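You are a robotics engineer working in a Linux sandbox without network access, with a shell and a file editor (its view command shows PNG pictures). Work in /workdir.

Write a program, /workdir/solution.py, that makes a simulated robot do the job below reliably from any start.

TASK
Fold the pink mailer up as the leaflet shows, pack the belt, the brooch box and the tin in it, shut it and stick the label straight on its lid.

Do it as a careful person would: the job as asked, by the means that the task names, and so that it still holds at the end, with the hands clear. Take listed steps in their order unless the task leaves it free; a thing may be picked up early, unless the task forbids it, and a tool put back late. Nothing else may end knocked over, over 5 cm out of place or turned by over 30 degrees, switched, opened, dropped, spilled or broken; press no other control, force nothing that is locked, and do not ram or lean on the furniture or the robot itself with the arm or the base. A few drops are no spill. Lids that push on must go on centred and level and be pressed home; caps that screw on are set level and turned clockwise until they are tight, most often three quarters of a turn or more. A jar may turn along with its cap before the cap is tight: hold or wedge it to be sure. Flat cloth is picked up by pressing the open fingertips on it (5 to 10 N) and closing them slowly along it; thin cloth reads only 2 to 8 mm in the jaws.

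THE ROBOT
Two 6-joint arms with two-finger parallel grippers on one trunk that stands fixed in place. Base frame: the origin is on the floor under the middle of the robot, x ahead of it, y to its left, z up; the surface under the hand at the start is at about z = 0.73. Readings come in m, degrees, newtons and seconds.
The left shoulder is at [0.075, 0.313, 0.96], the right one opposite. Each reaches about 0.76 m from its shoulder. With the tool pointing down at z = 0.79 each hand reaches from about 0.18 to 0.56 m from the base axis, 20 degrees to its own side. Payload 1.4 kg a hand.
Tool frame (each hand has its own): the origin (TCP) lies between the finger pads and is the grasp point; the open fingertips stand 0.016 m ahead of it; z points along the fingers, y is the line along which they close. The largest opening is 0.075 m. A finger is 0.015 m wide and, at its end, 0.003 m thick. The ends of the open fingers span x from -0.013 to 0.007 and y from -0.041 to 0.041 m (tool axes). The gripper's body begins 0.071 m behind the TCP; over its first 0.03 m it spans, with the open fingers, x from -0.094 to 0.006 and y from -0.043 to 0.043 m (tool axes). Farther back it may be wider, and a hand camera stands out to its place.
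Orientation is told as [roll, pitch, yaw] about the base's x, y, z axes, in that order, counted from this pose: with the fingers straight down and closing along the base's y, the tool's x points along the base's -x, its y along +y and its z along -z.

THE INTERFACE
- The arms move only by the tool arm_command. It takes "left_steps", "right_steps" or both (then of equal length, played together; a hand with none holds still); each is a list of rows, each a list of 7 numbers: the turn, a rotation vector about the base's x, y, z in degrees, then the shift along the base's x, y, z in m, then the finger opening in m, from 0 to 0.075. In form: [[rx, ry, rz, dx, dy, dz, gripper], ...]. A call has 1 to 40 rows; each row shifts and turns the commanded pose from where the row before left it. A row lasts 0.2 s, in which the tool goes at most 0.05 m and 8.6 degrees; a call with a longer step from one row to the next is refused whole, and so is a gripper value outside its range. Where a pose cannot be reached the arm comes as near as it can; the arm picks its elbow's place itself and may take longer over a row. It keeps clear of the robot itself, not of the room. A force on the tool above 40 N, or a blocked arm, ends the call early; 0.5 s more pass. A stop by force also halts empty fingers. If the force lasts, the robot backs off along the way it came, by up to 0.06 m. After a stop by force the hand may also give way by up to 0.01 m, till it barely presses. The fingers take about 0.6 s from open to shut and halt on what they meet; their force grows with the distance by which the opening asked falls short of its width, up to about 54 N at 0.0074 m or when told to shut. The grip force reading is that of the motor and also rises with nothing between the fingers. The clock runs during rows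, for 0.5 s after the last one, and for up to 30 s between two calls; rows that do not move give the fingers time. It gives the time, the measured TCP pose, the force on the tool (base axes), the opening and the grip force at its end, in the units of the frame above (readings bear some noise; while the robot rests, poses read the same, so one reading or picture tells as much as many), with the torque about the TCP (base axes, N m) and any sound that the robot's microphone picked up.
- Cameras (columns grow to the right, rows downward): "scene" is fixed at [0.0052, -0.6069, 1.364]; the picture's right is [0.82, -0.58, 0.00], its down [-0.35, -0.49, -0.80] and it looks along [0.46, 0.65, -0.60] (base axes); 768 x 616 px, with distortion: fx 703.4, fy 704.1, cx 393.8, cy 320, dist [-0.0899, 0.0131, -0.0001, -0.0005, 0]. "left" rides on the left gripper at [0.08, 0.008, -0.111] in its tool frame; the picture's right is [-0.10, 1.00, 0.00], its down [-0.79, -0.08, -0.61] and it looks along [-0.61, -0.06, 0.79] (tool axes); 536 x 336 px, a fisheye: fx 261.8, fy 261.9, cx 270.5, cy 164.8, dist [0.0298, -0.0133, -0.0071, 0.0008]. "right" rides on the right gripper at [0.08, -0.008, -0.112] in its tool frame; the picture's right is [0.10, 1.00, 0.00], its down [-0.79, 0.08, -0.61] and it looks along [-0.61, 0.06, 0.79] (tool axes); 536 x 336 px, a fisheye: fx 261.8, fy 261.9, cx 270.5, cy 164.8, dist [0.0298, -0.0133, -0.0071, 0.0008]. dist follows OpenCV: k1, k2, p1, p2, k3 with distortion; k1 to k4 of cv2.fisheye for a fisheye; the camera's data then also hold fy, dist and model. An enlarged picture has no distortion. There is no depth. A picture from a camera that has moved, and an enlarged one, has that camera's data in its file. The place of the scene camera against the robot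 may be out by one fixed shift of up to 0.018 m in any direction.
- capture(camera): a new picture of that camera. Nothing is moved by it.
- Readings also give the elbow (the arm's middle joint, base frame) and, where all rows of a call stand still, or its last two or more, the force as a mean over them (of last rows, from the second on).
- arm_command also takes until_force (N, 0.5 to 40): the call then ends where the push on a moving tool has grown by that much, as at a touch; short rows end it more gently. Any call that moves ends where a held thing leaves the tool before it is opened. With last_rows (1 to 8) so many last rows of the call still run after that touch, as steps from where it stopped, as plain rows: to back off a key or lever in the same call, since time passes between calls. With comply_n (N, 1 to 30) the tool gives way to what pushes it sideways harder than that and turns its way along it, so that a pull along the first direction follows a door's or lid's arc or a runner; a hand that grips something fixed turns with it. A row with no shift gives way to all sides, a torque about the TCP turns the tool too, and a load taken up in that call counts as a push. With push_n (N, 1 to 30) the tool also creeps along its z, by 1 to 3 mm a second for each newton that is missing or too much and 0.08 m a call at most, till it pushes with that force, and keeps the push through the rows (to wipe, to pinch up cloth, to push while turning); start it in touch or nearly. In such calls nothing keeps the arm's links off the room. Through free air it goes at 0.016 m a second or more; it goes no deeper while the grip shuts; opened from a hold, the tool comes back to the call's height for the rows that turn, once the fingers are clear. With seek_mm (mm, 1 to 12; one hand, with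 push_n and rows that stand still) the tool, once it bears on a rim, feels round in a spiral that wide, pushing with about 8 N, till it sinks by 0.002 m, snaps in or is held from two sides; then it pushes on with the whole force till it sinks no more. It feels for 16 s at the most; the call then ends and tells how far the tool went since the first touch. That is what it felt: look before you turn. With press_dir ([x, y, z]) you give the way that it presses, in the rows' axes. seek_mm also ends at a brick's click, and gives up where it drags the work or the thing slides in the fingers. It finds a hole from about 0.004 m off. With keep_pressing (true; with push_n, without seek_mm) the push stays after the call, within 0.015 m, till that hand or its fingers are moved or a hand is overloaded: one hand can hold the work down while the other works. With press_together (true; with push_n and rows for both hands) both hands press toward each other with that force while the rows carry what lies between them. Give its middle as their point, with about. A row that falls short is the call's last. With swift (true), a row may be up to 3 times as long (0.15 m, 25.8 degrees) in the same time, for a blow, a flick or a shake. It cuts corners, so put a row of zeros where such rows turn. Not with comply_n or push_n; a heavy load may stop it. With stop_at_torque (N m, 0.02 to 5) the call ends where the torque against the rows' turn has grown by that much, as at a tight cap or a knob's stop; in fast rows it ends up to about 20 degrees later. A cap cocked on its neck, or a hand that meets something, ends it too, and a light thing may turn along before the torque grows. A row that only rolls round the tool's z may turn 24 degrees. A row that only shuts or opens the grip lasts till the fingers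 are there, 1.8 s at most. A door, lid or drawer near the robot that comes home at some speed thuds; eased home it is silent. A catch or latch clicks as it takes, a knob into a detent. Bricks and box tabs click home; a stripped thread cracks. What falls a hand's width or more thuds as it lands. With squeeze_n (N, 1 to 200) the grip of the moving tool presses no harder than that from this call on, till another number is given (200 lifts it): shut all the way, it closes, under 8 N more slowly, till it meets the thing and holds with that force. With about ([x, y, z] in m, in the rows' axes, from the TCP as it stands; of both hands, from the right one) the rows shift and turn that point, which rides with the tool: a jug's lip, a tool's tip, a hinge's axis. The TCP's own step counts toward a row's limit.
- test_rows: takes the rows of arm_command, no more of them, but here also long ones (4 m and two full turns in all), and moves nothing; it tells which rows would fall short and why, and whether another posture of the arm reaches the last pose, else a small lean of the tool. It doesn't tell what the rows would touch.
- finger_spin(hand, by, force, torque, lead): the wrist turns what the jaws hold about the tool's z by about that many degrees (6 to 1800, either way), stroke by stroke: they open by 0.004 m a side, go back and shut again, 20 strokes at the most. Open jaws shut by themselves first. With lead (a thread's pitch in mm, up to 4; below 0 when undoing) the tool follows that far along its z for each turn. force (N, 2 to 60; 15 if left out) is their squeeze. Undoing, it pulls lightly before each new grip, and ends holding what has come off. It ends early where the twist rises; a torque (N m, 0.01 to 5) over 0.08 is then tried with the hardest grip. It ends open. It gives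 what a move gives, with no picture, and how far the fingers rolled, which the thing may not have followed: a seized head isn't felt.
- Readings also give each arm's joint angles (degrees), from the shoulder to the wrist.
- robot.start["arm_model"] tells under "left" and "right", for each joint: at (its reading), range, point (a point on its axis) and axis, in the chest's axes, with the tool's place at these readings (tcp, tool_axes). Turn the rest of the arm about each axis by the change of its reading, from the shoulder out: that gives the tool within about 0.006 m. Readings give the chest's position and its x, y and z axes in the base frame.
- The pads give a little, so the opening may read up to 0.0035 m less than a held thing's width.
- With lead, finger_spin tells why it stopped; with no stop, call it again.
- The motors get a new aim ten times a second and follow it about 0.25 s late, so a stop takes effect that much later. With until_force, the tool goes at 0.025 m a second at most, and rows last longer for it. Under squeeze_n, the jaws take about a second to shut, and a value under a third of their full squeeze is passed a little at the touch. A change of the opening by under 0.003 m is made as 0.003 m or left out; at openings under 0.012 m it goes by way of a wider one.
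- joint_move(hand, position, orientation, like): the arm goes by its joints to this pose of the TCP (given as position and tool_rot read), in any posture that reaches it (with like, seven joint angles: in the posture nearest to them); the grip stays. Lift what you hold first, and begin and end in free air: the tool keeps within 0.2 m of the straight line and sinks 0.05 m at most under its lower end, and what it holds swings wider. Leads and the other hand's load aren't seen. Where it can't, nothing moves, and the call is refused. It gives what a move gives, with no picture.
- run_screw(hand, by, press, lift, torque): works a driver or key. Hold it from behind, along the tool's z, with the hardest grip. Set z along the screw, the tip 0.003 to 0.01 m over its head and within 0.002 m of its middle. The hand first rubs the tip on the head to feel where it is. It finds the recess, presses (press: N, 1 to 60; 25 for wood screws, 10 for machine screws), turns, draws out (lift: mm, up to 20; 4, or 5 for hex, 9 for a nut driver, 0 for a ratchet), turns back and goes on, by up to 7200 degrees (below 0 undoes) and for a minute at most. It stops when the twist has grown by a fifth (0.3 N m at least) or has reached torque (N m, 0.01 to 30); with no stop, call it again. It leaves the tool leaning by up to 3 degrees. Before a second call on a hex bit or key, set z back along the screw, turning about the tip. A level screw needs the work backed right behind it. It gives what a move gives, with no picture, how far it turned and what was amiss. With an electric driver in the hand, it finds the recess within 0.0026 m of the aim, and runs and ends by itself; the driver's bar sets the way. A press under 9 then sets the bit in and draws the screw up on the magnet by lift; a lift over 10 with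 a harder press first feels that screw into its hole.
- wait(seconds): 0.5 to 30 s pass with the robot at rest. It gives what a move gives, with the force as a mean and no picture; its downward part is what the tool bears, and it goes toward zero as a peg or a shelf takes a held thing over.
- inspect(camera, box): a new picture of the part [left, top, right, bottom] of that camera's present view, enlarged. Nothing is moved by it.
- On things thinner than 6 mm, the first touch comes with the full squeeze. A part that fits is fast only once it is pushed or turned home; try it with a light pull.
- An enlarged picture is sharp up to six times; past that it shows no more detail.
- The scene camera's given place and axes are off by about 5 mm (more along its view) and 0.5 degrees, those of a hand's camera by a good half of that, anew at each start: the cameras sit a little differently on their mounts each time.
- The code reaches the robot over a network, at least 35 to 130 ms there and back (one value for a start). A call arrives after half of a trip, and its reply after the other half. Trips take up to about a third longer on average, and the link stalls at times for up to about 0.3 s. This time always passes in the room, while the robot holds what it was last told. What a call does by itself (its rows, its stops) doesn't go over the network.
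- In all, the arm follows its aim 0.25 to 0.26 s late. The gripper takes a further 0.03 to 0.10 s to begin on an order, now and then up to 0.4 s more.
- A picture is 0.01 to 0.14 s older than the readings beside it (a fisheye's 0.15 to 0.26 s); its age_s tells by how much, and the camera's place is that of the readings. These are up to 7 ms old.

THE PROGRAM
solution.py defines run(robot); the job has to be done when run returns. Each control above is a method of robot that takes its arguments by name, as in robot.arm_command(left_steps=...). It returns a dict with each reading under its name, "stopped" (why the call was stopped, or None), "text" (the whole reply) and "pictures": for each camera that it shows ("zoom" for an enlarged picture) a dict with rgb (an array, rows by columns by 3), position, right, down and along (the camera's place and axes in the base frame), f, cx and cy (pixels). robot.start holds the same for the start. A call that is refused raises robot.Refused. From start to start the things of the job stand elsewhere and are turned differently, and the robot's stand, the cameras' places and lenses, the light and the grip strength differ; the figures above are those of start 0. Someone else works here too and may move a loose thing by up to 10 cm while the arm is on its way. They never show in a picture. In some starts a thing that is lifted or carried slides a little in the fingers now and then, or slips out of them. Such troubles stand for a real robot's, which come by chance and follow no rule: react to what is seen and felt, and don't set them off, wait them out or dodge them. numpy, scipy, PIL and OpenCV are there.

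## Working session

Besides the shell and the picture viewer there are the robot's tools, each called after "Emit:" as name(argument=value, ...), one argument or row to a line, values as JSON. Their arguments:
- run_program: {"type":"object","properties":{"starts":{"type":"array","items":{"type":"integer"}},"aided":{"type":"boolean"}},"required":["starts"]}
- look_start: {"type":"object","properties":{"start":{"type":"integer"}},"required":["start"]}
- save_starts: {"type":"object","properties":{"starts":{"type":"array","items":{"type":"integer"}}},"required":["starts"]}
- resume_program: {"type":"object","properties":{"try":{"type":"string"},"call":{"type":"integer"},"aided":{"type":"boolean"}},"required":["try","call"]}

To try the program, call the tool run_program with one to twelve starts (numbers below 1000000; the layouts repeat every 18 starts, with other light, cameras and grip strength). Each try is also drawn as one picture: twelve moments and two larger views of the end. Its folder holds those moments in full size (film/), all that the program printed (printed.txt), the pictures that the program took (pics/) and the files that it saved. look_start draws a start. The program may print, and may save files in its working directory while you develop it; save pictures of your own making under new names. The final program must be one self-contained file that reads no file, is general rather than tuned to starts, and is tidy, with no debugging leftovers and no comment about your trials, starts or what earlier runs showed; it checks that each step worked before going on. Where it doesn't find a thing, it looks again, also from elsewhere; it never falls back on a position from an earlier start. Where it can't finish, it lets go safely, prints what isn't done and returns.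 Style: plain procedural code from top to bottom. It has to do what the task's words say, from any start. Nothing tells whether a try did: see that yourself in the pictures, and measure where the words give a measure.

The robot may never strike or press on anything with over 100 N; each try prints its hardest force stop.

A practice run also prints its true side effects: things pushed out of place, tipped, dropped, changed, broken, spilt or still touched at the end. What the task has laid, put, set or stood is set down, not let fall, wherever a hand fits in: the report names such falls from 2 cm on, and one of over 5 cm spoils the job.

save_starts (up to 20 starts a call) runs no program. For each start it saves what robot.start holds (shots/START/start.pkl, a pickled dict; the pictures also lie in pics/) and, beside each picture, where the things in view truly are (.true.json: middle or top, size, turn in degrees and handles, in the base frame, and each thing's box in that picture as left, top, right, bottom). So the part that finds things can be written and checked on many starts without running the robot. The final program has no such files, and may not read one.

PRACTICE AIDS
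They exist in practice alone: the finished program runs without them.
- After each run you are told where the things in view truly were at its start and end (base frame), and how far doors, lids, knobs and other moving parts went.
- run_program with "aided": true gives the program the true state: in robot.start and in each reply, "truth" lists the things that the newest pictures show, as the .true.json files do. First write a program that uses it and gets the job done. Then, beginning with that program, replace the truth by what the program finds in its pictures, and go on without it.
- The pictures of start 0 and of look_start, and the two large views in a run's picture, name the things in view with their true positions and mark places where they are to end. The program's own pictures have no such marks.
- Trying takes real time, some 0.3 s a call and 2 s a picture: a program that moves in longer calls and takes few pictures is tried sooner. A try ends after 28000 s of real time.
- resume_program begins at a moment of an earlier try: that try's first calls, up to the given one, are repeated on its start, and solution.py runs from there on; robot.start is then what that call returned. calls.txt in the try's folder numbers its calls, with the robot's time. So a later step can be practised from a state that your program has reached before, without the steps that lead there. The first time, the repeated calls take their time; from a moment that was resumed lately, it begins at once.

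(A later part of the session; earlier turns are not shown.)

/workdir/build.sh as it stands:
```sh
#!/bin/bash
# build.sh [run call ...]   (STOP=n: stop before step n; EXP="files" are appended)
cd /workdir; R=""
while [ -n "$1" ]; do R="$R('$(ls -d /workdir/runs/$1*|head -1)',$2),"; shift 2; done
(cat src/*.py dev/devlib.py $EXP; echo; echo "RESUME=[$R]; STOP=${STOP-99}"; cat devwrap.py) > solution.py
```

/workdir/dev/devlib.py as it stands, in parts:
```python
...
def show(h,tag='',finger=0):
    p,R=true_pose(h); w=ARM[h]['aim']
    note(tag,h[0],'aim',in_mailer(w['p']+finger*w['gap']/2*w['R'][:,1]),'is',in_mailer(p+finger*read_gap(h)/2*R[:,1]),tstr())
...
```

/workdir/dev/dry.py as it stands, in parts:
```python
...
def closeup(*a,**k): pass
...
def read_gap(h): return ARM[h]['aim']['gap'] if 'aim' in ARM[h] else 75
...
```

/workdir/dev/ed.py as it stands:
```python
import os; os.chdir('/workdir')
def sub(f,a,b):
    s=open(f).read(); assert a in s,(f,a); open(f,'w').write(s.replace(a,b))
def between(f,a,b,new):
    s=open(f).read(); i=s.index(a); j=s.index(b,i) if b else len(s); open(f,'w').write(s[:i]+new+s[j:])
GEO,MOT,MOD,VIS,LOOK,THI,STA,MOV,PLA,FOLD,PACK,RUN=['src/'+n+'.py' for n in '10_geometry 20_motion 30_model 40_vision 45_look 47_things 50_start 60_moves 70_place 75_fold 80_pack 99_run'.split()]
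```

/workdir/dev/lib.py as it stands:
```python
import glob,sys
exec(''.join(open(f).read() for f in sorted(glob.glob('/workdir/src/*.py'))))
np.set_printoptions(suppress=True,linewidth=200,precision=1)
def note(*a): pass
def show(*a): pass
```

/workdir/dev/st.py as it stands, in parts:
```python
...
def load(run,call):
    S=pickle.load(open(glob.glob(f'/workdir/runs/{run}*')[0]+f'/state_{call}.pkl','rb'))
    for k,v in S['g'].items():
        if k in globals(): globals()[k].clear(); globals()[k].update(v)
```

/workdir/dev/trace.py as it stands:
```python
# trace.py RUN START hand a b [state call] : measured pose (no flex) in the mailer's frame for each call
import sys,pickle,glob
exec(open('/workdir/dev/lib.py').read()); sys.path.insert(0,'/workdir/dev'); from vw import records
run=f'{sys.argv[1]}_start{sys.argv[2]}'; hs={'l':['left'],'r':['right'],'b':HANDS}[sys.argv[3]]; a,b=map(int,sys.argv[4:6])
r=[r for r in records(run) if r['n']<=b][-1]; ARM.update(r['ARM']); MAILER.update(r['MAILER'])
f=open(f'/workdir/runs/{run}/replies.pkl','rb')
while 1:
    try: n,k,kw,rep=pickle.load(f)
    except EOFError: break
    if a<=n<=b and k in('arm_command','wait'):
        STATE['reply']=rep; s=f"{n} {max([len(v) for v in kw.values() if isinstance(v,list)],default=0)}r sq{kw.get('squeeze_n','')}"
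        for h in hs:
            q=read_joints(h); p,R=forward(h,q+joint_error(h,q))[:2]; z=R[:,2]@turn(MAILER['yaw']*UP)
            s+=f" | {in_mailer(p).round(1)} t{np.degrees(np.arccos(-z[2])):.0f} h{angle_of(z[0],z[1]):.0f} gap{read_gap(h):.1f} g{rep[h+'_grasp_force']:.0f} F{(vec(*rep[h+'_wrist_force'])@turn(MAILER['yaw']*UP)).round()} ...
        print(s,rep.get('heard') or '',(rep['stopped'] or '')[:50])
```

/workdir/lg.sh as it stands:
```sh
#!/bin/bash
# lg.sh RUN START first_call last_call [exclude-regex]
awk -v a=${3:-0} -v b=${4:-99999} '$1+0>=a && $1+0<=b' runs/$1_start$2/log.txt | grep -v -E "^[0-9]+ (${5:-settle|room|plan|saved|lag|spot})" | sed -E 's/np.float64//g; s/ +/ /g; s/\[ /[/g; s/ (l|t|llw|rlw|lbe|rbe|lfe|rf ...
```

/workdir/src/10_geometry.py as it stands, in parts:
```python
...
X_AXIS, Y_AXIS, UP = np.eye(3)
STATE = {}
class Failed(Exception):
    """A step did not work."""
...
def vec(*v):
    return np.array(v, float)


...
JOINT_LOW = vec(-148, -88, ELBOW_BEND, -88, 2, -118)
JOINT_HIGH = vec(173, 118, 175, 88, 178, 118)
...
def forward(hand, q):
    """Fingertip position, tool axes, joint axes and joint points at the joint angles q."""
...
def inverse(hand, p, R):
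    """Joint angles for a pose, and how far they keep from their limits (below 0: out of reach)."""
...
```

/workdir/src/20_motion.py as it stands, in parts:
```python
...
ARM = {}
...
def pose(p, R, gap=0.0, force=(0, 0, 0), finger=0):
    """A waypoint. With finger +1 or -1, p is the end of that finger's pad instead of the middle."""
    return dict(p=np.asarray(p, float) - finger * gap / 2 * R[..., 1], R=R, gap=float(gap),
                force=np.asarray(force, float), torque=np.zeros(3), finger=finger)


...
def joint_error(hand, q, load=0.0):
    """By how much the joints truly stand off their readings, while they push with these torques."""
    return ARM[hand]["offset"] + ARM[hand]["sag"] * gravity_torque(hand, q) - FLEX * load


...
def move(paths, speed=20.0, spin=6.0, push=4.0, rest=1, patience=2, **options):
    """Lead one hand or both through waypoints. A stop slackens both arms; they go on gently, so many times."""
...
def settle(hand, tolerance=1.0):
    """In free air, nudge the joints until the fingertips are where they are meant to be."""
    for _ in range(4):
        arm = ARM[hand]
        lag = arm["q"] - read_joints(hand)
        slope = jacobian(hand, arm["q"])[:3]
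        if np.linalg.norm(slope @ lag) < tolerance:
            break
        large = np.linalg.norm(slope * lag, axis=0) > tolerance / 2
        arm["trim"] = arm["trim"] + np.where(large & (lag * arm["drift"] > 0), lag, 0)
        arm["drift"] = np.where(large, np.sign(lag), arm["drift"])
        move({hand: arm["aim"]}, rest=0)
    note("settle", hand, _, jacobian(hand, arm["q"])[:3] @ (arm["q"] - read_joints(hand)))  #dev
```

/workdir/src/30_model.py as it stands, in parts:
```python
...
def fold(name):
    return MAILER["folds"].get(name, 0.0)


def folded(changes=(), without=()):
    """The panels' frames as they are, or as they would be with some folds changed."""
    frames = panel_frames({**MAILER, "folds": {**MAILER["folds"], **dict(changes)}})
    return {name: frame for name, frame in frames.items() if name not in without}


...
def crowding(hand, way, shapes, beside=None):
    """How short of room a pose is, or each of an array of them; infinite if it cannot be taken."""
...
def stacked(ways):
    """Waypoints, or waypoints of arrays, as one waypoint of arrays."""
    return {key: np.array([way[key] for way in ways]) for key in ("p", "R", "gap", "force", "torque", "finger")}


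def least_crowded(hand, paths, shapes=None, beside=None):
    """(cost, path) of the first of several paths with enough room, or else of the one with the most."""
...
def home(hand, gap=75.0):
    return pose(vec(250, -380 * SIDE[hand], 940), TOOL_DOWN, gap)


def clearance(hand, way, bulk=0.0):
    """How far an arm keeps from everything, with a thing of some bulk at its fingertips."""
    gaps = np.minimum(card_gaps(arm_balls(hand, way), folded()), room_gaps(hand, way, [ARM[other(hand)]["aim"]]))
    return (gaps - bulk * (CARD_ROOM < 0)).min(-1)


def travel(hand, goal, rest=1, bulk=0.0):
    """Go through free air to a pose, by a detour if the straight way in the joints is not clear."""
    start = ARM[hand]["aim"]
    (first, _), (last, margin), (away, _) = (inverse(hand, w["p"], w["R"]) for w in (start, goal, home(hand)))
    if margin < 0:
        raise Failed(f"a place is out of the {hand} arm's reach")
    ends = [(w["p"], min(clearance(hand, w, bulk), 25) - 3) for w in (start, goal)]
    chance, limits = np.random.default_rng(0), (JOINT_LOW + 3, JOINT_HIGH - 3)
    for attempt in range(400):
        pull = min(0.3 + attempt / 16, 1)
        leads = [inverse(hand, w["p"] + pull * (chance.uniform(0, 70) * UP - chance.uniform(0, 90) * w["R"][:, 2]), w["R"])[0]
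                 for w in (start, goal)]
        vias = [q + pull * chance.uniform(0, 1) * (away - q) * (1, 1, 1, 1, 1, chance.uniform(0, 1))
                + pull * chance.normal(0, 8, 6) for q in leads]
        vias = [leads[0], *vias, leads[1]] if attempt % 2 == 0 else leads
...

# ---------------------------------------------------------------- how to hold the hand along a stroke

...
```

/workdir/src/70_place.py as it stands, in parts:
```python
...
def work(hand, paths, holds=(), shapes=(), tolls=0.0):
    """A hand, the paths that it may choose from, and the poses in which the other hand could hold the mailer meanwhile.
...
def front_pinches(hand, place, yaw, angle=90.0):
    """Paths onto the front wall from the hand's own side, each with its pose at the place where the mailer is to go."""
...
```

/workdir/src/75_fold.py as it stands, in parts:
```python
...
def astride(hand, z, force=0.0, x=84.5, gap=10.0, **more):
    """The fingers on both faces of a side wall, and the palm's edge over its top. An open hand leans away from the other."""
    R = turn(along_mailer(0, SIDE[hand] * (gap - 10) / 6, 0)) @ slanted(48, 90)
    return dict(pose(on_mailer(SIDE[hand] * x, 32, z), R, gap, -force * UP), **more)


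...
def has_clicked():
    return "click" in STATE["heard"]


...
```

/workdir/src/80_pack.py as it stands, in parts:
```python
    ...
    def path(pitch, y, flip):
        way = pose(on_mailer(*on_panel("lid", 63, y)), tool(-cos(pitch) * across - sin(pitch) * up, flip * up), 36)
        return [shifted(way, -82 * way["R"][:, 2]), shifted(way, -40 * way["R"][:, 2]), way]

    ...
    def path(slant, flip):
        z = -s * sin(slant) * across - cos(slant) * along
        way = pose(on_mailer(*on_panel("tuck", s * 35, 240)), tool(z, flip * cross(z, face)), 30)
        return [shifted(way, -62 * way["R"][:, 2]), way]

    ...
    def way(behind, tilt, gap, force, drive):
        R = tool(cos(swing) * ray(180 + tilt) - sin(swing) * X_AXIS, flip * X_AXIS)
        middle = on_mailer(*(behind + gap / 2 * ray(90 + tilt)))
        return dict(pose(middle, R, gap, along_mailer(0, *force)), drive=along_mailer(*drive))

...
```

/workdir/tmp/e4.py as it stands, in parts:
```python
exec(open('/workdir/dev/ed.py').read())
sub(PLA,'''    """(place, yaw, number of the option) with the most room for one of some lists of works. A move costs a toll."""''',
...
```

```bash
cd /workdir; W=170 ./lg.sh 086 40 1625 1705 'lid [0-9]' | head -20; python3 dev/trace.py 086 40 l 1650 1676 | cut -c1-100; sed -n '/^def slide/,$p' src/70_place.py; grep -n "def front_pinches" -A22 src/*.py | cut -d- -f3- | head -30
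```

```text
1625 TROUBLE test
1650 LOOK 6 c=0.87 moved -5.2,-71.1,-13.4 l:16 t:77 | err 0.3,2.3,3.1 !lwt:90/82 !liw:90/98 | M[307 -5 731] -93 t0 liw=98 llw=94 low=90 lwt=82 riw=91 rlw=92 row=90 rwt=88
1650 saved
1650 place 244.9 [334. -15. 730.6] -74.0 0
1650 room left 0.0
1662 settle left 3 [1.5 0.5 1.6]
1672 settle left 3 [-9.8 16.7 -12.7]
1674 pinched 0.0 l aim [-38. -54. 36.] is [-82. -81.8 1. ] M[328 -82 731] -88 t0 bw=91 fw=90 liw=98 llw=94 low=90 lwt=81 l=15 riw=91 rlw=91 t=77
1674 TROUBLE the left hand did not get hold of the card
1703 LOOK 6 c=0.78 moved 74.5,15.0,1.1 l:15 t:79 | err 21.9,0.2,3.2 | M[325 -58 731] -92 t0 fw=90 llw=94 l=14 riw=91 rlw=91 row=90 rwt=88 t=77
1703 saved
1703 place 204.9 [390. -75. 730.6] -82.0 0
1703 room left 0.0
1652 14r sq | [-117.8  -58.3  120.9] t31 h-1 gap31.1 g0 F[0. 1. 0.]  
1654 5r sq | [ -55.7 -114.9   78.7] t38 h-13 gap31.1 g0 F[1. 3. 1.]  
1656 1r sq | [ -54.8 -116.2   80.1] t38 h-13 gap31.1 g0 F[-2. -0. -1.]  
1658 1r sq | [ -54.2 -114.    81.5] t38 h-13 gap31.1 g0 F[-0. -1. -0.]  
1660 1r sq | [ -55.  -117.5   80.9] t38 h-14 gap31.1 g0 F[-0.  2.  2.]  
1662 1r sq | [ -54.6 -116.4   79.4] t38 h-14 gap31.1 g0 F[-3. -3.  1.]  
1664 6r sq | [ -29.3 -104.4   57.5] t44 h-10 gap30.8 g0 F[-2. -1. 10.]  
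1666 1r sq | [ -29.4 -105.    56.7] t44 h-10 gap30.8 g0 F[-7. -2. 14.]  
1668 1r sq | [ -31.3 -106.5   54.9] t43 h-11 gap30.8 g0 F[-6. -1. 21.]  
1670 1r sq | [ -33.9 -107.7   51.2] t43 h-12 gap30.8 g0 F[-5. -2. 24.]  
1672 1r sq | [ -36.6 -109.6   49.1] t42 h-12 gap30.8 g0 F[-3.  0. 25.]  
1674 5r sq200 | [-103.9 -131.7    1. ] t28 h-21 gap0.0 g44 F[1. 1. 5.]  
1676 1r sq | [-103.9 -131.7    1. ] t28 h-21 gap0.0 g44 F[1. 0. 4.]  
def slide(hand, place, yaw):
    """Move the mailer by a wall that the hand has pinched."""
    way = slack(ARM[hand]["aim"])
    goal = carried(way, place, yaw)
    move({hand: [way, slack(way, 2), slack(goal, 2), goal]}, speed=10, spin=3)
    ARM[hand]["way_out"] = [carried(w, place, yaw) for w in ARM[hand]["way_out"]]
    MAILER.update(place=place, yaw=yaw)


def front_pinches(hand, place, yaw, angle=90.0):
    """Paths onto the front wall from the hand's own side, each with its pose at the place where the mailer is to go."""
    s, lean = SIDE[hand], turn((angle - 90) * along_mailer(-1, 0, 0))
    for tilt in (38, 30, 22, 46):
        for x in (38, 30):
            way = pose(on_mailer(s * x, -54 - 34.5 * cos(angle), 36 * sin(angle)), lean @ slanted(tilt, 90 + 90 * s), 32)
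            yield [shifted(way, 45 * UP), way, carried(shifted(way, force=-10 * UP), place, yaw)]


def front_holds(hands=HANDS):
    return [work(hand, front_pinches(hand, MAILER["place"], MAILER["yaw"], 80)) for hand in hands]


def hands_for_front():
    """The hands that have room to take the front wall where it now is."""
    return [job["hand"] for job in front_holds(HANDS[::-1]) if choose(job, MAILER["place"], MAILER["yaw"], 900)[1]]


def hold_front(hands, place, yaw):
    """Pinch the front wall with the first of the hands that has room, set it upright and slide the mailer to a place."""
    plans = [(*least_crowded(hand, front_pinches(hand, place, yaw, fold("front wall")), [], []), hand) for hand in hands]
    _, path, hand = min(plans, key=lambda plan: plan[0])
    note("room", hand, _)  #dev
    if path is None:
        raise Failed("there is no room to take hold of the front wall")
    go_home(other(hand))
    pinch(hand, path[:2])
    set_front_upright(hand)
    slide(hand, place, yaw)
    return hand


def make_room(works, toll=80.0):
    """Slide the mailer by its front wall if it lies badly for some works. Tells whether it did."""
    place, yaw, _ = find_place([works + front_holds([hand]) for hand in hands_for_front()] or [works], toll=toll)
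    return not is_here(place, yaw) and bool(hold_front(HANDS, place, yaw))


def set_front_upright(hand, angle=90.0):
    way, upright = ARM[hand]["aim"], turn((fold("front wall") - angle) * along_mailer(1, 0, 0))
    crease = on_mailer(0, -54, CARD / 2)
    move({hand: dict(way, p=crease + upright @ (way["p"] - crease), R=upright @ way["R"])}, spin=3, rest=0)
    MAILER["folds"]["front wall"] = 90.0


def drag(place, yaw, spreads=(170, 135, 195, 105), height=CARD):
    """Press the shut fingers of both hands on the card, far apart, and move the mailer."""
    force = 6.0
    choices = {hand: [way for x in spreads for way in presses(hand, (SIDE[hand] * x, 0, height), force)] for hand in HANDS}

    def stroke(way):
        goal = carried(way, place, yaw)
        rub = force * (0.5 * unit(goal["p"] - way["p"] + 1e-6) - UP)
        return [way, dict(way, force=rub), dict(goal, force=rub)]

    def costs(hand, beside):
        ways = stroke(stacked(choices[hand]))
        return np.linspace(0, 30, len(choices[hand])) + sum(
            crowding(hand, way, [folded()] * (i == 0), [stroke(theirs)[i] for theirs in beside]) for i, way in enumerate(ways))

    alone = costs("left", [])
    lefts = np.argsort(alone)[:12]
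    pairs = np.array([alone[i] + costs("right", [choices["left"][i]]) for i in lefts])
    note("room both", pairs.min())  #dev
    if np.isinf(pairs.min()):
        raise Failed("there is no room to move the mailer")
    i, k = np.unravel_index(pairs.argmin(), pairs.shape)
    paths = {"left": stroke(choices["left"][lefts[i]]), "right": stroke(choices["right"][k])}
    STATE["drags"] += 1
    for hand, path in paths.items():
        press_on(hand, path[0], force)
    move(paths, speed=6, spin=2, push=2)
    closeup(); show("left", "dragged"); show("right", "dragged")  #dev
    ends = {hand: slack(dict(path[-1], p=vec(*true_pose(hand)[0][:2], path[-1]["p"][2]))) for hand, path in paths.items()}
    move({hand: [dict(end, force=-force * UP), end, slack(end, 25)] for hand, end in ends.items()}, push=2, speed=8, rest=0)
    for hand in HANDS:
        ARM[hand]["way_out"] = []
    MAILER.update(place=place, yaw=yaw)
src/70_place.py:111:def front_pinches(hand, place, yaw, angle=90.0):
    """Paths onto the front wall from the hand's own side, each with its pose at the place where the mailer is to go."""
    s, lean = SIDE[hand], turn((angle - 90) * along_mailer(-1, 0, 0))
    for tilt in (38, 30, 22, 46):
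        for x in (38, 30):
            way = pose(on_mailer(s * x, -54 - 34.5 * cos(angle), 36 * sin(angle)), lean @ slanted(tilt, 90 + 90 * s), 32)
            yield [shifted(way, 45 * UP), way, carried(shifted(way, force=-10 * UP), place, yaw)]


def front_holds(hands=HANDS):
    return [work(hand, front_pinches(hand, MAILER["place"], MAILER["yaw"], 80)) for hand in hands]


def hands_for_front():
    """The hands that have room to take the front wall where it now is."""
    return [job["hand"] for job in front_holds(HANDS[::-1]) if choose(job, MAILER["place"], MAILER["yaw"], 900)[1]]


def hold_front(hands, place, yaw):
    """Pinch the front wall with the first of the hands that has room, set it upright and slide the mailer to a place."""
    plans = [(*least_crowded(hand, front_pinches(hand, place, yaw, fold("front wall")), [], []), hand) for hand in hands]
    _, path, hand = min(plans, key=lambda plan: plan[0])
    note("room", hand, _)  #dev
```

```bash
cd /workdir; cat runs/083_start*/log.txt | grep -E "^[0-9]+ settle" | python3 -c "
import sys,re,numpy as np
v=[np.linalg.norm([float(x) for x in re.findall(r'-?[\d.]+',l.split('[')[1])]) for l in sys.stdin]
v=np.sort(v); print(len(v),v[len(v)//2],v[-14:].round(1))"; grep -E "^[0-9]+ (STOP|TROUBLE)" runs/083_start*/log.txt | grep -v "held thing" | sed 's/runs.083_start//; s/.log.txt//' | cut -c1-200; sed -n '/^def work/,/^def find_place/p' src/70_place.py
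```

```text
497 0.9695359714832658 [4.1 4.2 4.2 4.4 4.4 4.5 4.5 4.6 4.6 4.7 5.  5.3 6.1 6.1]
41:285 STOP stopped in row 6 (right hand): the force on the tool passed its limit 
42:244 TROUBLE the arms cannot make a move: right hand would fall short: row 1, 2 (row 1: the arm would meet the other arm; short by 0.006 m and 1.0 degrees; no clear posture reaches the last pose fro
42:926 STOP stopped in row 2 (left hand): the force on the tool passed its limit a
44:1544 STOP stopped in row 3 (left hand): the arm was blocked; the commanded pose 
46:1014 TROUBLE the left side's tabs did not click
46:1123 TROUBLE a flap does not give way to the left hand
46:1442 TROUBLE the left side's tabs did not click
46:1749 TROUBLE the left side's tabs did not click
46:2044 TROUBLE the left side's tabs did not click
47:887 TROUBLE the arms cannot make a move: right hand would fall short: row 21, 22 (row 21: the arm would meet the other arm; short by 0.016 m and 0.0 degrees; no clear posture reaches the last pose 
48:275 STOP stopped in row 8 (right hand): the force on the tool passed its limit 
48:932 TROUBLE the arms cannot make a move: right hand would fall short: row 21, 22 (row 21: the arm would meet the other arm; short by 0.008 m and 0.0 degrees; another posture of the arm reaches the 
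50:190 STOP stopped in row 5 (right hand): the force on the tool passed its limit 
56:1153 TROUBLE the belt slipped out of the fingers
57:1109 TROUBLE the brooch box is not where it was
def work(hand, paths, holds=(), shapes=(), tolls=0.0):
    """A hand, the paths that it may choose from, and the poses in which the other hand could hold the mailer meanwhile.

    Paths that come close to the card in one of some shapes cost a toll.
    """
    paths = list(paths)
    ways = stacked([stacked(path if len(path) < 5 else path[:3] + path[4::3] + path[-1:]) for path in paths])
    tolls = tolls + np.zeros(len(paths))
    for frames in shapes:
        tolls += (np.maximum(CARD_ROOM - card_gaps(arm_balls(hand, ways), frames), 0) ** 2).sum(2).max(1)
    order = np.argsort(tolls, kind="stable")
    return dict(hand=hand, paths=[paths[i] for i in order], ways=some(ways, order), holds=holds and stacked(holds), tolls=tolls[order])


def presses(hand, spot, force):
    return [pose(on_mailer(*(*spot, CARD)[:3]), slanted(tilt, 90 + SIDE[hand] * heading, roll), 0, -force * UP)
            for tilt in (12, 34) for heading in (30, 80, 130, 180) for roll in (-60, 0, 60, 180)]


def some(ways, which):
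    return {key: value[which] for key, value in ways.items()}


def choose(job, place, yaw, limit=np.inf):
    """How short of room the hands would be at a work if the mailer lay at a place, and by which path."""
    hand, ways, best = job["hand"], carried(job["ways"], place, yaw), (limit, None)
    reached = np.flatnonzero(inverse(hand, ways["p"], ways["R"])[1].min(1) > 3)
    for first in range(0, len(reached), 12):
        batch = reached[first:first + 12]
        for cost, i in zip(crowding(hand, some(ways, batch), [], []).max(1) + job["tolls"][batch], batch):
            if job["holds"] and cost < best[0] - 10:
                cost += crowding(other(hand), carried(job["holds"], place, yaw), [], [some(ways, (i, k)) for k in (1, -3, -1)]).min()
            if cost < best[0] - 10:
                best = (cost, job["paths"][i])
            if best[0] < 15 + job["tolls"][i]:
                return best
    return best


def best_path(job):
    cost, path = choose(job, MAILER["place"], MAILER["yaw"])
    note("room", job["hand"], cost)  #dev
    if path is None:
        raise Failed(f"there is no room for the {job['hand']} hand to work")
    return path


def find_place(options, supported=BASE_CORNERS, toll=0.0):
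```

```bash
cd /workdir; for x in "41 270 292" "48 262 280" "50 176 196" "42 918 930" "42 232 246" "47 868 890" "44 1530 1548"; do set -- $x; echo "== $x"; W=175 ./lg.sh 083 $1 $2 $3 settle | sed -E 's/ +/ /g'; done; python3 dev/trace.py 083 41 r 280 290 | cut -c1-150;  python3 dev/trace.py 083 50 r 184 194 | cut -c1-150; python3 dev/trace.py 083 42 b 922 928 | cut -c1-200
```

```text
== 41 270 292
273 press l aim [-4.9 30. 5.3] is [-1.7 28. 3.2] M[417 -41 731] -89 t0 fw=8
285 STOP stopped in row 6 (right hand): the force on the tool passed its limit 
288 touch r aim [25. -110.7 2. ] is [25.8 -109.1 2.4] M[418 -41 731] -89 t0 fw=12
290 lag -1 r 54 extra 0.0 moved [0. 0. 0.] M[418 -41 731] -89 t0 fw=18
292 lag 1 r 52 extra -0.1 moved [0. 0. 0.] M[418 -41 731] -89 t0 fw=24
== 48 262 280
263 press l aim [-15. 30. 3.9] is [-13.1 28.3 2.2] M[349 -78 731] -76 t0 fw=8
275 STOP stopped in row 8 (right hand): the force on the tool passed its limit 
278 touch r aim [50. -111.5 2. ] is [52.5 -110.7 1.8] M[352 -77 731] -75 t0 fw=8
280 lag 1 r 56 extra 0.0 moved [0. 0. 0.] M[352 -77 731] -75 t0 fw=11
== 50 176 196
190 STOP stopped in row 5 (right hand): the force on the tool passed its limit 
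195 pried 58.7 r aim [35. -75.8 15.8] is [35.5 -77.8 14.2] M[437 -157 731] -78 t0 fw=25
== 42 918 930
920 rolled 27.6 r aim [65. 32. 22.7] is [58.9 38.6 30.3] M[355 23 731] -89 t0 lbe=90 lfe=90 liw=90 low=90 lwt=90 rbe=90 rfe=90 riw=55 row=89 rwt=98
926 STOP stopped in row 2 (left hand): the force on the tool passed its limit a
928 squeezed 3 8.6 r aim [84.5 32. 17. ] is [81.3 34. 18.2] M[355 20 732] -89 t0 lbe=90 lfe=90 liw=90 low=90 lwt=90 rbe=90 rfe=90 riw=106 row=90 rwt=75
930 lock 3 9.4 r aim [84.5 32. 17. ] is [81. 33.8 18.1] M[355 20 732] -89 t0 lbe=90 lfe=90 liw=90 low=90 lwt=90 rbe=90 rfe=90 riw=106 row=90 rwt=75
== 42 232 246
233 lag 2 r 57 extra 0.3 moved [0. 0. 0.] M[333 -42 731] -52 t0 fw=19
235 lag 4 r 56 extra 0.6 moved [0. 0. 0.] M[333 -42 731] -52 t0 fw=24
237 lag 8 r 56 extra 1.0 moved [0. 0. 0.] M[333 -42 732] -52 t0 fw=28
239 lag 11 r 55 extra 1.6 moved [0. 0. 0.] M[333 -42 731] -52 t0 fw=35
241 lag 9 r 55 extra 2.3 moved [0. 0. 0.] M[333 -42 731] -52 t0 fw=37
243 lag 8 r 51 extra 2.9 moved [0. 0. 0.] M[334 -42 731] -52 t0 fw=48
244 TROUBLE the arms cannot make a move: right hand would fall short: row 1, 2 (row 1: the arm would meet the other arm; short by 0.006 m and 1.0 degrees; no clear posture rea
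== 47 868 890
876 place 2.9 [358. -30. 730.4] -90.0 0
887 TROUBLE the arms cannot make a move: right hand would fall short: row 21, 22 (row 21: the arm would meet the other arm; short by 0.016 m and 0.0 degrees; no clear posture 
== 44 1530 1548
1530 lag -1 r 39 extra -0.4 moved [-1. -0. -0.] M[404 -22 731] -88 t0 liw=93 llw=92 lwt=86 rbe=90 riw=92 rlw=60 row=90 rwt=88 t=74
1532 lag -1 r 38 extra -0.5 moved [-1. -1. 0.] M[404 -22 732] -88 t0 bw=90 liw=93 llw=92 lwt=86 rbe=90 riw=92 rlw=72 row=90 rwt=88 t=74
1534 lag 1 r 38 extra -0.7 moved [-1. -0. 0.] M[404 -22 732] -88 t0 bw=90 llw=92 lwt=86 rbe=90 riw=92 rlw=84 row=90 rwt=88 t=74
1536 lag -1 r 39 extra -0.5 moved [-1. -0. 0.] M[404 -22 731] -88 t0 bw=90 llw=92 lwt=86 rbe=90 riw=92 rlw=100 row=90 rwt=88 t=74
1538 lag -2 r 39 extra -0.7 moved [-0. 0. 0.] M[404 -21 732] -88 t0 bw=90 llw=92 lwt=86 rbe=90 riw=92 rlw=116 row=90 rwt=88 t=74
1540 lag -1 r 41 extra -0.7 moved [-0. -0. 1.] M[404 -21 732] -88 t0 bw=90 llw=92 lwt=86 rbe=90 riw=92 rlw=129 row=90 rwt=88 t=74
1542 lag 0 r 43 extra -0.7 moved [-1. -0. 1.] M[404 -21 732] -88 t0 bw=90 llw=92 lwt=86 rbe=90 riw=92 rlw=143 row=90 rwt=88 t=74
1544 STOP stopped in row 3 (left hand): the arm was blocked; the commanded pose 
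1546 lag 5 r 41 extra -0.6 moved [3. 2. -0.] M[416 -19 731] -88 t0 bw=90 llw=92 lwt=86 l=3 rbe=90 riw=92 rlw=148 row=90 rwt=88 t=70
1548 right lid wing r aim [38.6 39.4 116.5] is [38.9 40.5 116.2] M[416 -19 732] -88 t0 bw=90 llw=92 lwt=86 l=3 rbe=90 riw=92 rlw=148 row=90 rwt=88 t=70
281 1r sq | [ 18.  -89.8  18.2] t25 h104 gap73.1 g0 F[ 0. -2.  5.]  
283 1r sq | [ 18.  -89.8  18. ] t25 h104 gap73.1 g0 F[ 4. -5.  7.]  
285 8r sq | [ 13.8 -83.4  17.7] t24 h106 gap73.1 g0 F[ 1. -1.  0.]  stopped in row 6 (right hand): the force on the to
287 14r sq | [ 16.5 -75.   19.2] t26 h105 gap73.4 g2 F[ 0. -4.  2.]  
290 2r sq | [ 16.5 -72.3  24.1] t26 h104 gap73.4 g2 F[ 0. -6. -2.]  
184 1r sq | [ 35.2 -80.9   6.6] t2 h90 gap74.9 g0 F[ 0.  0. -0.]  
186 9r sq | [ 34.  -83.7   1.1] t2 h90 gap74.9 g0 F[2. 4. 5.]  
188 5r sq | [ 34.6 -86.2  -1. ] t2 h77 gap74.9 g0 F[ 0. -1. 18.]  
190 6r sq12 | [ 33.1 -82.1   2.5] t2 h103 gap64.4 g0 F[ 1. -0.  0.]  stopped in row 5 (right hand): the force on the to
192 12r sq12 | [ 38.  -79.4  -0.5] t2 h71 gap60.7 g8 F[-0. -6. 20.]  
194 14r sq | [ 36.5 -75.9  10.9] t22 h-88 gap58.7 g7 F[-1. -5. 19.]  
922 3r sq | [-87.3  30.6  13. ] t48 h91 gap8.6 g57 F[-1.  0. 12.] | [73.1 41.6 25.6] t50 h94 gap27.6 g0 F[ 0. -0.  4.]  
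924 2r sq | [-87.2  30.6  13. ] t48 h91 gap8.6 g56 F[-2.  0. 12.] | [73.7 35.7 16.6] t49 h94 gap27.6 g1 F[-1.  1.  2.]  
926 6r sq200 | [-85.4  35.6  16.7] t49 h91 gap8.6 g56 F[1. 1. 1.] | [82.4 37.1 19.8] t49 h92 gap8.6 g57 F[-1.  1. -2.]  stopped in row 2 (left hand): the force on the too
928 11r sq200 | [-86.   29.8  12.9] t47 h91 gap8.6 g57 F[1. 3. 8.] | [82.2 34.5 17.2] t48 h91 gap8.6 g57 F[ 0. -0.  4.]  
```

```bash
cd /workdir; sed -n '1,/^def ears(/p' src/75_fold.py
```

```text
# ---------------------------------------------------------------- the front and back walls

def pry_path(x, side):
    """One finger stands on the base, the other on the table just outside the wall's rim; they shut, and the hand rocks."""
    rim, outward = on_mailer(x, -114.7, 0), along_mailer(0, -1, 0)
    R = axes(-cos(2.3) * UP - sin(2.3) * outward, side * cross(outward, UP))
    heel = -int(np.sign(outward @ R[:, 1]))

    def at(lift=0.0, gap=75.0, down=0.0, lean=0.0, share=1.0, angle=0.0, **more):
        way = pose(rim - 71 * outward + (CARD + lift) * UP, turn(angle * cross(outward, UP)) @ R, gap,
                   -down * UP - lean * outward, heel)
        return dict(way, finger=heel * share, **more)

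    return [at(25), at(5), at(down=16, share=0.3), at(0, 71, 16, 4, 0.3, shut=55),
            *(at(0, 71 - a / 12, 18 + a / 4, 4, 1, a, shut=55) for a in np.arange(0, 25, 4.0))]


def pry(hand, path):
    """Bend a flat panel up far enough for a finger to get under it."""
    enter(hand, path)
    move({hand: path[1]}, speed=8)
    settle(hand)
    land(hand, path[2])
    move({hand: path[3]}, speed=2, rest=4, squeeze_n=12)
    move({hand: path[4:]}, spin=3)
    snap(hand); show(hand, f"pried {read_gap(hand):.1f}")  #dev
    way = shifted(path[-1], shut=75)
    ARM[hand]["way_out"] = []
    move({hand: [way, way, slack(way), slack(way, 8), shifted(path[0], 18 * UP)]}, speed=8, push=6, squeeze_n=200)


def front_pries():
    return [pry_path(x, side) for x in (35, -35) for side in (1, -1)]


def front_sweep(x, tilt, swing, side, start):
    """A finger's pad takes the front wall by its rim and carries it over."""
    R = slanted(tilt, 90 + swing, 90 * side)
    finger = int(np.sign(R[:, 1] @ along_mailer(0, -1, 0)))

    def at(angle, away=0.0, inward=0.0, onward=0.0):
        out, ahead = along_mailer(0, -cos(angle), sin(angle)), along_mailer(0, sin(angle), cos(angle))
        rim = on_mailer(x, -54, CARD / 2) + 60.7 * out - CARD / 2 * ahead
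        beyond = along_mailer(0, sin(tilt), -cos(tilt)) if angle < 90 - tilt else -out
        depth = min(np.interp(angle, (9, 45), (9.5, 16)), ((rim - MAILER["place"])[2] - 2) / cos(tilt))
        return pose(rim + depth * beyond + along_mailer(0, -away, 0),
                    slanted(tilt + np.interp(angle, (90, 140), (0, 14)), 90 + swing, 90 * side),
                    np.interp(angle, (60, 100), (75, 30)), onward * ahead - inward * out, finger)

    bite = np.interp(start, (20, 45), (5, 0))
    return [shifted(at(start, 12), 25 * UP), at(start, 12), at(start, 1), at(start, 0, bite),
            *(at(a, 0, np.interp(a, (20, 45), (4, 0)), 2.5) for a in (*np.arange(start + 6, 143, 8), 148))]


def front_sweeps(hand, start):
    s = SIDE[hand]
    return (front_sweep(s * x, tilt, s * swing, side, start) for tilt in (25, 20, 16) for x in (25, -25, 50, -50)
            for swing in (0, 15) for side in (1, -1))


def raise_front_wall():
    """One hand pries the wall up and then carries it over, while the other one holds the base."""
    start, hands = float(fold("front wall")), HANDS[::-1]
    options = [[work(hand, front_pries())] * (start < 5)
               + [work(hand, front_sweeps(hand, max(start, 9)), presses(other(hand), (0, 30), 18))] for hand in hands]
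    supported, toll = ([(-35, -127, 0), (35, -127, 0)], 150) if start < 5 else (BASE_CORNERS, 900)
    place, yaw, number = find_place(options, supported, toll)
    hand = hands[number]
    if not is_here(place, yaw):
        drag(place, yaw)
    elif start < 5:
        pry(hand, roomiest(hand, front_pries()))
        MAILER["folds"]["front wall"] = 9.0
    else:
        sweep_front_wall(hand, best_path(options[number][-1]))


def sweep_front_wall(hand, path):
    x = in_mailer(path[0]["p"])[0]
    enter(hand, path)
    hold(other(hand), [(x, 30), (0.5 * x, 30), (-0.3 * x, 30)], path[::3] + path[-1:], [{"front wall": a} for a in (90, 120, 142)], 18, (0,))
    move({hand: path[1]}, speed=5)
    settle(hand)
    move({hand: path[2:4]}, speed=3, push=2)
    snap(hand); show(hand, "touch", path[0]["finger"])  #dev
    follow(hand, path[4:], on_mailer(0, -54, CARD / 2), along_mailer(-1, 0, 0), 4)
    pause(5)
    closeup(); show(hand, "swept", path[0]["finger"])  #dev
    back = [way for way in path[::-1] if in_mailer(contact(way))[1] > -75]
    release(hand, back + [shifted(back[-1], 45 * UP)])
    MAILER["folds"]["front wall"] = 82.0


def back_sweep(s, pitches, swings, last_reach, start):
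    """The shut fingers slide flat past the lid's wing, under its far end, and carry it and the back wall over."""
    def at(angle, x, force=0.7):
        r = np.interp(angle, (0, 30, 120, 138), (186 + swings[0] / 6, 188, 178, last_reach))
        pitch, swing = (np.interp(angle, (50, 130), values) for values in (pitches, swings))
        return pose(on_mailer(s * x, 54 + r * cos(angle), max(6, r * sin(angle))),
                    tool((-s * cos(pitch) * cos(swing), cos(pitch) * sin(swing), -sin(pitch)), (-s * sin(swing), -cos(swing), 0)),
                    0, force * along_mailer(0, -sin(angle), cos(angle)))

    begin = max(0, start - 14)
    angles = [a for a in (*range(10, 131, 10), 138) if a > begin]
    return [shifted(at(begin, 95, 0), 30 * UP if start < 20 else along_mailer(50 * s, 0, 0)), at(begin, 95, 0), at(begin, 54, 0),
            *(at(a, np.interp(a, (0, 30), (54, 45))) for a in angles), at(142, 45, 2), at(146, 45, 3)]


def back_sweeps(hand, start):
    return (back_sweep(SIDE[hand], (pitch, last[0]), (swing, last[1]), reach, start) for reach in (85, 105)
            for pitch in (30, 26, 34) for swing in (15, 20, 24) for last in ((55, 0), (50, 15), (65, 15)))


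def back_work(hand, start):
    return work(hand, back_sweeps(hand, start), presses(other(hand), (-160 * SIDE[hand], 0), 16))


def tip_up(hand, angle, path):
    """The other hand, which has pinched a wall, tips the mailer up on this hand's side while this one goes along a path."""
    s, holder = SIDE[hand], other(hand)
    grip, tip, pivot = slack(ARM[holder]["aim"]), turn(angle * along_mailer(0, -s, 0)), on_mailer(-s * 88, 0, 0)
    move({holder: [grip, dict(grip, p=pivot + tip @ (grip["p"] - pivot), R=tip @ grip["R"])]}, spin=2.5)
    closeup(); show(holder, "rocked")  #dev
    move({hand: path}, speed=8, rest=0)


def raise_back_wall():
    """One hand tips the blank by its front wall; the other one gets under the lid and carries the back wall over by it."""
    start = fold("back wall") + 0.6 * fold("lid")
    flat = bool(start < 15)
    options = [front_holds([other(hand)]) * flat + [back_work(hand, start)] for hand in HANDS]
    place, yaw, number = find_place(options, BASE_CORNERS, 20 if flat else 900)
    hand = HANDS[number]
    if flat or not is_here(place, yaw):
        able = hands_for_front()
        if not able:
            return drag(place, yaw)
        if hold_front([other(hand)] if other(hand) in able else able, place, yaw) == hand or not flat:
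            return
    sweep_back_wall(hand, best_path(back_work(hand, start)), start < 30)


def sweep_back_wall(hand, path, unbroken):
    """The lid's weight and the crease's spring are too much for a hold on a side flap, until the crease has been broken."""
    holder, s = other(hand), SIDE[other(hand)]
    angles = np.array([angle_of(*(in_mailer(way["p"])[1:] - (54, 0))) for way in path])
    enter(hand, path)
    if unbroken:
        first, grip = [way for way, angle in zip(path, angles) if angle < 95], ARM[holder]["aim"]
        move({hand: path[1]}, speed=6)
        settle(hand)
        if ARM[holder]["way_out"]:
            tip_up(hand, 12, path[2])
            move({holder: grip}, spin=2)
            release(holder)
        hold(holder, [(0, -10), (30 * s, -10)], first[::3] + first[-1:], [{"back wall": a, "lid": 6} for a in (70, 86)], 16)
        move({hand: path[2]}, speed=4, rest=0)
        move({hand: first[3:]}, speed=10)
        closeup(); show(hand, "first")  #dev
        move({hand: [slack(way) for way in first[:4:-1]]}, speed=12)
        release(holder)
        MAILER["folds"]["back wall"] = 45.0
    rest = path[6:] if unbroken else path[1:]
    hold(holder, [(s * x, y) for x, y in ((170, 0), (150, 0), (160, -15), (185, -10))], rest[::3] + rest[-1:],
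         [{"back wall": a} for a in (70, 90, 110, 125, 140, 150)], 16, (60, 45))
    move({hand: rest}, speed=10)
    pause(5)
    closeup(); show(hand, "swept")  #dev
    back = [way for way, angle in zip(path[2:], angles[2:]) if angle > 62][::-1]
    release(hand, back + [shifted(back[-1], along_mailer(-70 * s, 0, 20))])
    MAILER["folds"].update({"back wall": 80.0, "lid": 0.0})


# ---------------------------------------------------------------- the ears and the sides

def ear_approaches(hand):
    """Roughly how a hand comes to its ears."""
    s = SIDE[hand]
    for tilt in (45, 34):
        back, front = slanted(tilt, 90 + 120 * s, 105 * s), slanted(34, 90 + 60 * s, 120 * s)
        yield [pose(on_mailer(s * x, y, z), R) for x, y, z, R in ((151, 76, 28, back), (125, 74, 10, back), (125, -72, 12, front))]


def roll_works(hand):
    """Rolling a side and locking it, beside the other hand that holds the mailer."""
    holding = on_back_ear(91, CARD, force=-10 * UP) if hand == "left" else astride("left", 16, 10)
    return [work(hand, [[astride(hand, 18)] * 3], [holding]), work(hand, roll_paths(hand))]


def ear_is_in(name):
    return fold(name) > 78


def ears(hand):
```

```bash
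cd /workdir; tail -12 runs/083_start45/log.txt | cut -c1-220; grep -n "JOINT_LOW" src/*.py | cut -c1-200; sed -n '/^def inverse/,/^def jacobian/p' src/10_geometry.py; python3 - <<'E'
import pickle
f=open('/workdir/runs/083_start45/replies.pkl','rb'); R=[]
while 1:
    try: R.append(pickle.load(f))
    except EOFError: break
for n,k,kw,rep in R[-8:]: print(n,k,len(kw.get('left_steps',[])),rep.get('left_joint angles'),rep.get('text','')[:230] if k=='test_rows' else '')
E
```

```text
1190 LOOK 6 c=0.96 moved 0.0,-0.1,0.0 l:-0 | err -2.1,1.2,0.2 | M[391  -2 731] -75 t0 lbe=90 lfe=90 liw=91 low=90 lwt=88 rfe=90 rwt=88
1190 saved
1195 spot tin 1 [369.7  -1.8 733.4] 0.0 0.6 off [1.3 1.6] -41
1196 EXC     move({hand: part}, speed=45, spin=8.3, rest=rows, patience=0)
    ~~~~^^^^^^^^^^^^^^^^^^^^^^^^^^^^^^^^^^^^^^^^^^^^^^^^^^^^^^^^^
  File "solution.py", line 330, in move
    passed, stop = play(ways, **options)
                   ~~~~^^^^^^^^^^^^^^^^^
  File "solution.py", line 297, in play
    raise Failed("the arms cannot make a move: " + verdict)
<run_path>.Failed: the arms cannot make a move: left hand would fall short: row 12 (row 12: joint 4 at its end (1 is at the shoulder); short by 0.012 m and 2.0 degrees; another posture of the arm reaches the last pose)

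src/10_geometry.py:103:JOINT_LOW = vec(-148, -88, ELBOW_BEND, -88, 2, -118)
src/10_geometry.py:150:    return q, np.concatenate([q - JOINT_LOW, JOINT_HIGH - q, UPPER_ARM + FOREARM - span], -1).min(-1)
src/30_model.py:260:    chance, limits = np.random.default_rng(0), (JOINT_LOW + 3, JOINT_HIGH - 3)
def inverse(hand, p, R):
    """Joint angles for a pose, and how far they keep from their limits (below 0: out of reach)."""
    s = SIDE[hand]
    x, z = R[..., 0], R[..., 2]
    centre = p - HAND * z - ROLL_OFFSET * x - SHOULDER[hand]
    out = unit(centre * (1, 1, 0))
    across = cross(UP, out)
    link = unit(z - across * dot(z, across))
    wrist = centre - WRIST * link
    r, h = dot(wrist, out) - 20, wrist[..., 2:]
    span = np.hypot(r, h)
    bend = np.arccos(np.clip((UPPER_ARM ** 2 + span ** 2 - FOREARM ** 2) / (2 * UPPER_ARM * span), -1, 1))
    a1 = angle_of(r, h) + np.degrees(bend)
    a2 = angle_of(r - UPPER_ARM * cos(a1), h - UPPER_ARM * sin(a1))
    a3 = angle_of(dot(link, out), link[..., 2:])
    k = cross(link, across)
    q = np.concatenate([s * angle_of(out[..., :1], out[..., 1:2]), 90 - a1, a1 - a2 + ELBOW_BEND,
                        wrap(a2 - a3 - ELBOW_BEND), 90 - s * angle_of(dot(z, link), dot(z, across)),
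                        s * angle_of(-dot(x, k), -dot(x, cross(z, k)))], -1)
    return q, np.concatenate([q - JOINT_LOW, JOINT_HIGH - q, UPPER_ARM + FOREARM - span], -1).min(-1)


def jacobian(hand, q, point=None):
1189 arm_command 0 [-17.9, -4.7, 0.0, 113.7, 70.0, 90.2, -15.3] 
1190 inspect 0 None 
1191 test_rows 36 None every row is in reach
1192 arm_command 36 [61.1, 55.0, 0.0, 42.2, 81.1, 110.8, -33.6] 
1193 test_rows 7 None every row is in reach
1194 arm_command 7 [59.1, 52.6, 0.0, 62.3, 70.7, 111.1, -35.8] 
1195 capture 0 None 
1196 test_rows 36 None left hand would fall short: row 12 (row 12: joint 4 at its end (1 is at the shoulder); short by 0.012 m and 2.0 degrees; another posture of the arm reaches the last pose)
```

```bash
cd /workdir; sed -n 1,34p src/10_geometry.py; python3 - <<'E'
exec(open('/workdir/dev/ed.py').read())
between(MOD,'def travel(','# ---------------------------------------------------------------- how to hold','''def free_ways(hand, goal, bulk):
    """Ways through free air to a pose: the straight one in the joints if it is clear, and then detours."""
    start = ARM[hand]["aim"]
    (first, _), (last, margin), (away, _) = (inverse(hand, w["p"], w["R"]) for w in (start, goal, home(hand)))
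    if margin < 0:
        raise Failed(f"a place is out of the {hand} arm's reach")
    ends = [(w["p"], min(clearance(hand, w, bulk), 25) - 3) for w in (start, goal)]
    chance, limits = np.random.default_rng(0), (JOINT_LOW + 3, JOINT_HIGH - 3)
    for number in range(400):
        pull = min(0.3 + number / 16, 1)
        leads = [inverse(hand, w["p"] + pull * (chance.uniform(0, 70) * UP - chance.uniform(0, 90) * w["R"][:, 2]), w["R"])[0]
                 for w in (start, goal)]
        vias = [q + pull * chance.uniform(0, 1) * (away - q) * (1, 1, 1, 1, 1, chance.uniform(0, 1))
                + pull * chance.normal(0, 8, 6) for q in leads]
        vias = [leads[0], *vias, leads[1]] if number % 2 == 0 else leads
        vias = [np.clip(q, *(np.clip(end + joint_error(hand, q), *limits) for end in limits)) for q in vias if number]
        corners = [first, *vias, last]
        joints = np.vstack([np.linspace(a, b, int(np.abs((b - a) / vec(4, 4, 4, 7, 7, 8)).max()) + 2)[1:]
                            for a, b in zip(corners[:-1], corners[1:])])
        p, R = forward(hand, joints)[:2]
        gain, enough = (0.15, 22) if number < 100 else (0.05, 22 - number / 35)
        needed = np.minimum(enough, np.minimum(*(c + gain * np.linalg.norm(p - end, axis=1) for end, c in ends)))
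        needed -= max(0, number - 200) / 30
        gaps = np.interp(np.linspace(0, 1, len(p) + 1)[1:], (0.4, 0.7), (start["gap"], goal["gap"]))
        if (clearance(hand, dict(pose(p, R), gap=gaps), bulk) > needed).all():
            yield [dict(goal, p=a, R=b, gap=c) for a, b, c in zip(p, R, gaps)]


def travel(hand, goal, rest=1, bulk=0.0):
    """Go through free air to a pose. Where the robot turns a way down, other ones are tried."""
    trouble, caution = Failed(f"there is no free way for the {hand} arm"), STATE["caution"]
    for skipped in (0, 1, 4, 9, 16):
        ways = next(islice(free_ways(hand, goal, bulk), skipped, None), None)
        if ways is None:
            break
        # The robot's guard reckons with the opening that the fingers have when a call begins.
        closing = sum(way["gap"] > goal["gap"] + 1 for way in ways) + 1 if ARM[hand]["aim"]["gap"] > goal["gap"] + 15 else 0
        try:
            for part, rows in ((ways[:closing], 0), (ways[closing:], rest)):
                if part:
                    move({hand: part}, speed=45, spin=8.3, rest=rows, patience=0)
            return
        except TurnedDown as reason:
            note("STOP turned down", str(reason)[:150])  #dev
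            trouble, STATE["caution"] = reason, caution + 7
    raise trouble


''')
sub(MOT,'''raise Failed("the arms cannot make a move: " + verdict)''','''raise TurnedDown("the arms cannot make a move: " + verdict)''')
sub(MOT,'''        raise Failed(f"a place is out of the {hand} arm's reach")
    torque = push_torque''','''        raise TurnedDown(f"a place is out of the {hand} arm's reach")
    torque = push_torque''')
sub(MOT,'''        large = np.linalg.norm(slope * lag, axis=0) > tolerance / 2
''','''        if np.linalg.norm(slope @ lag) > 16:
            raise Failed(f"something is in the {hand} hand's way")
        large = np.linalg.norm(slope * lag, axis=0) > tolerance / 2
''')
sub(PLA,'''    plans = [(*least_crowded(hand, front_pinches(hand, place, yaw, fold("front wall")), [], []), hand) for hand in hands]
''','''    lid = [{name: frame for name, frame in folded().items() if "lid" in name or name == "tuck"}]
    plans = [(*least_crowded(hand, (path for path in front_pinches(hand, place, yaw, fold("front wall"))
                                    if crowding(hand, stacked(path[:2]), lid, []).max() < 500), [], []), hand) for hand in hands]
''')
E
grep -n "^class\|^from\|^import" -A1 src/10_geometry.py; cat dev/lib.py | head; python3 - <<'E'
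# first-iteration lags in settle are not logged; estimate from replies is skipped
E
```

```text
"""Fold a roll-end mailer, pack three things in it, shut it and label it.

Lengths are in millimetres and angles in degrees, except where the robot is spoken to.
The mailer's own frame has its origin on the table under the middle of its base,
X to the right, Y toward the lid and Z up.
"""
import re
from itertools import product

import cv2
import numpy as np
from scipy.optimize import least_squares
from scipy.spatial import ConvexHull
from scipy.spatial.transform import Rotation

HANDS = ("left", "right")
X_AXIS, Y_AXIS, UP = np.eye(3)
STATE = {}


class Failed(Exception):
    """A step did not work."""


def attempt(step, *arguments):
    """Do a step and tell whether it worked."""
    try:
        step(*arguments)
    except (Failed, STATE["robot"].Refused) as trouble:
        print("Trouble:", trouble)
        note("TROUBLE", trouble)  #dev
        return False
    return True

7:import re
8:from itertools import product
9-
10:import cv2
11:import numpy as np
12:from scipy.optimize import least_squares
13:from scipy.spatial import ConvexHull
14:from scipy.spatial.transform import Rotation
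15-
--
21:class Failed(Exception):
22-    """A step did not work."""
import glob,sys
exec(''.join(open(f).read() for f in sorted(glob.glob('/workdir/src/*.py'))))
np.set_printoptions(suppress=True,linewidth=200,precision=1)
def note(*a): pass
def show(*a): pass
```

```bash
cd /workdir; python3 - <<'E'
exec(open('/workdir/dev/ed.py').read())
sub(GEO,'from itertools import product','from itertools import islice, product')
sub(GEO,'''    """A step did not work."""
''','''    """A step did not work."""


class TurnedDown(Failed):
    """A move was not begun, because the arms cannot make it."""
''')
sub(MOT,'''    for _ in range(4):
        arm = ARM[hand]
        lag =''','''    for nudges in range(4):
        arm = ARM[hand]
        lag =''')
sub(MOT,'if np.linalg.norm(slope @ lag) > 16:','if nudges and np.linalg.norm(slope @ lag) > 12:')
sub(MOT,'note("settle", hand, _,','note("settle", hand, nudges,')
E
cat > tmp/exp_lock.py <<'E'
def st(tag): closeup(); show('left',f"lock {tag} {read_gap('left'):.1f} g{STATE['reply']['left_grasp_force']:.0f} F{STATE['reply']['left_wrist_force'][2]:.0f} {STATE['heard']}")
class Done(Exception): pass
def press_side(hand, weight):
    for force in (weight, 12, 20):
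        move({hand: astride(hand, 11 if force > 9 else 17, force, shut=0)}, speed=3, push=3, rest=3, squeeze_n=4); st(force)
    w=ARM[hand]['aim']
    for sq in (2,1):
        if not has_clicked(): move({hand:w},rest=5,squeeze_n=sq); st(f'sq{sq}')
    if not has_clicked():
        move({hand:dict(w,shut=14)},rest=4); st('open')
    raise Done()
E
grep -n "saved" runs/083_start46/log.txt | head -12 | tr '\n' ' '; EXP=tmp/exp_lock.py STOP=6 ./build.sh 083_start46 748
```

```text
27:217 saved 33:267 saved 59:359 saved 76:468 saved 113:609 saved 150:748 saved 214:1055 saved 233:1156 saved 294:1481 saved 355:1784 saved 416:2079 saved 
```

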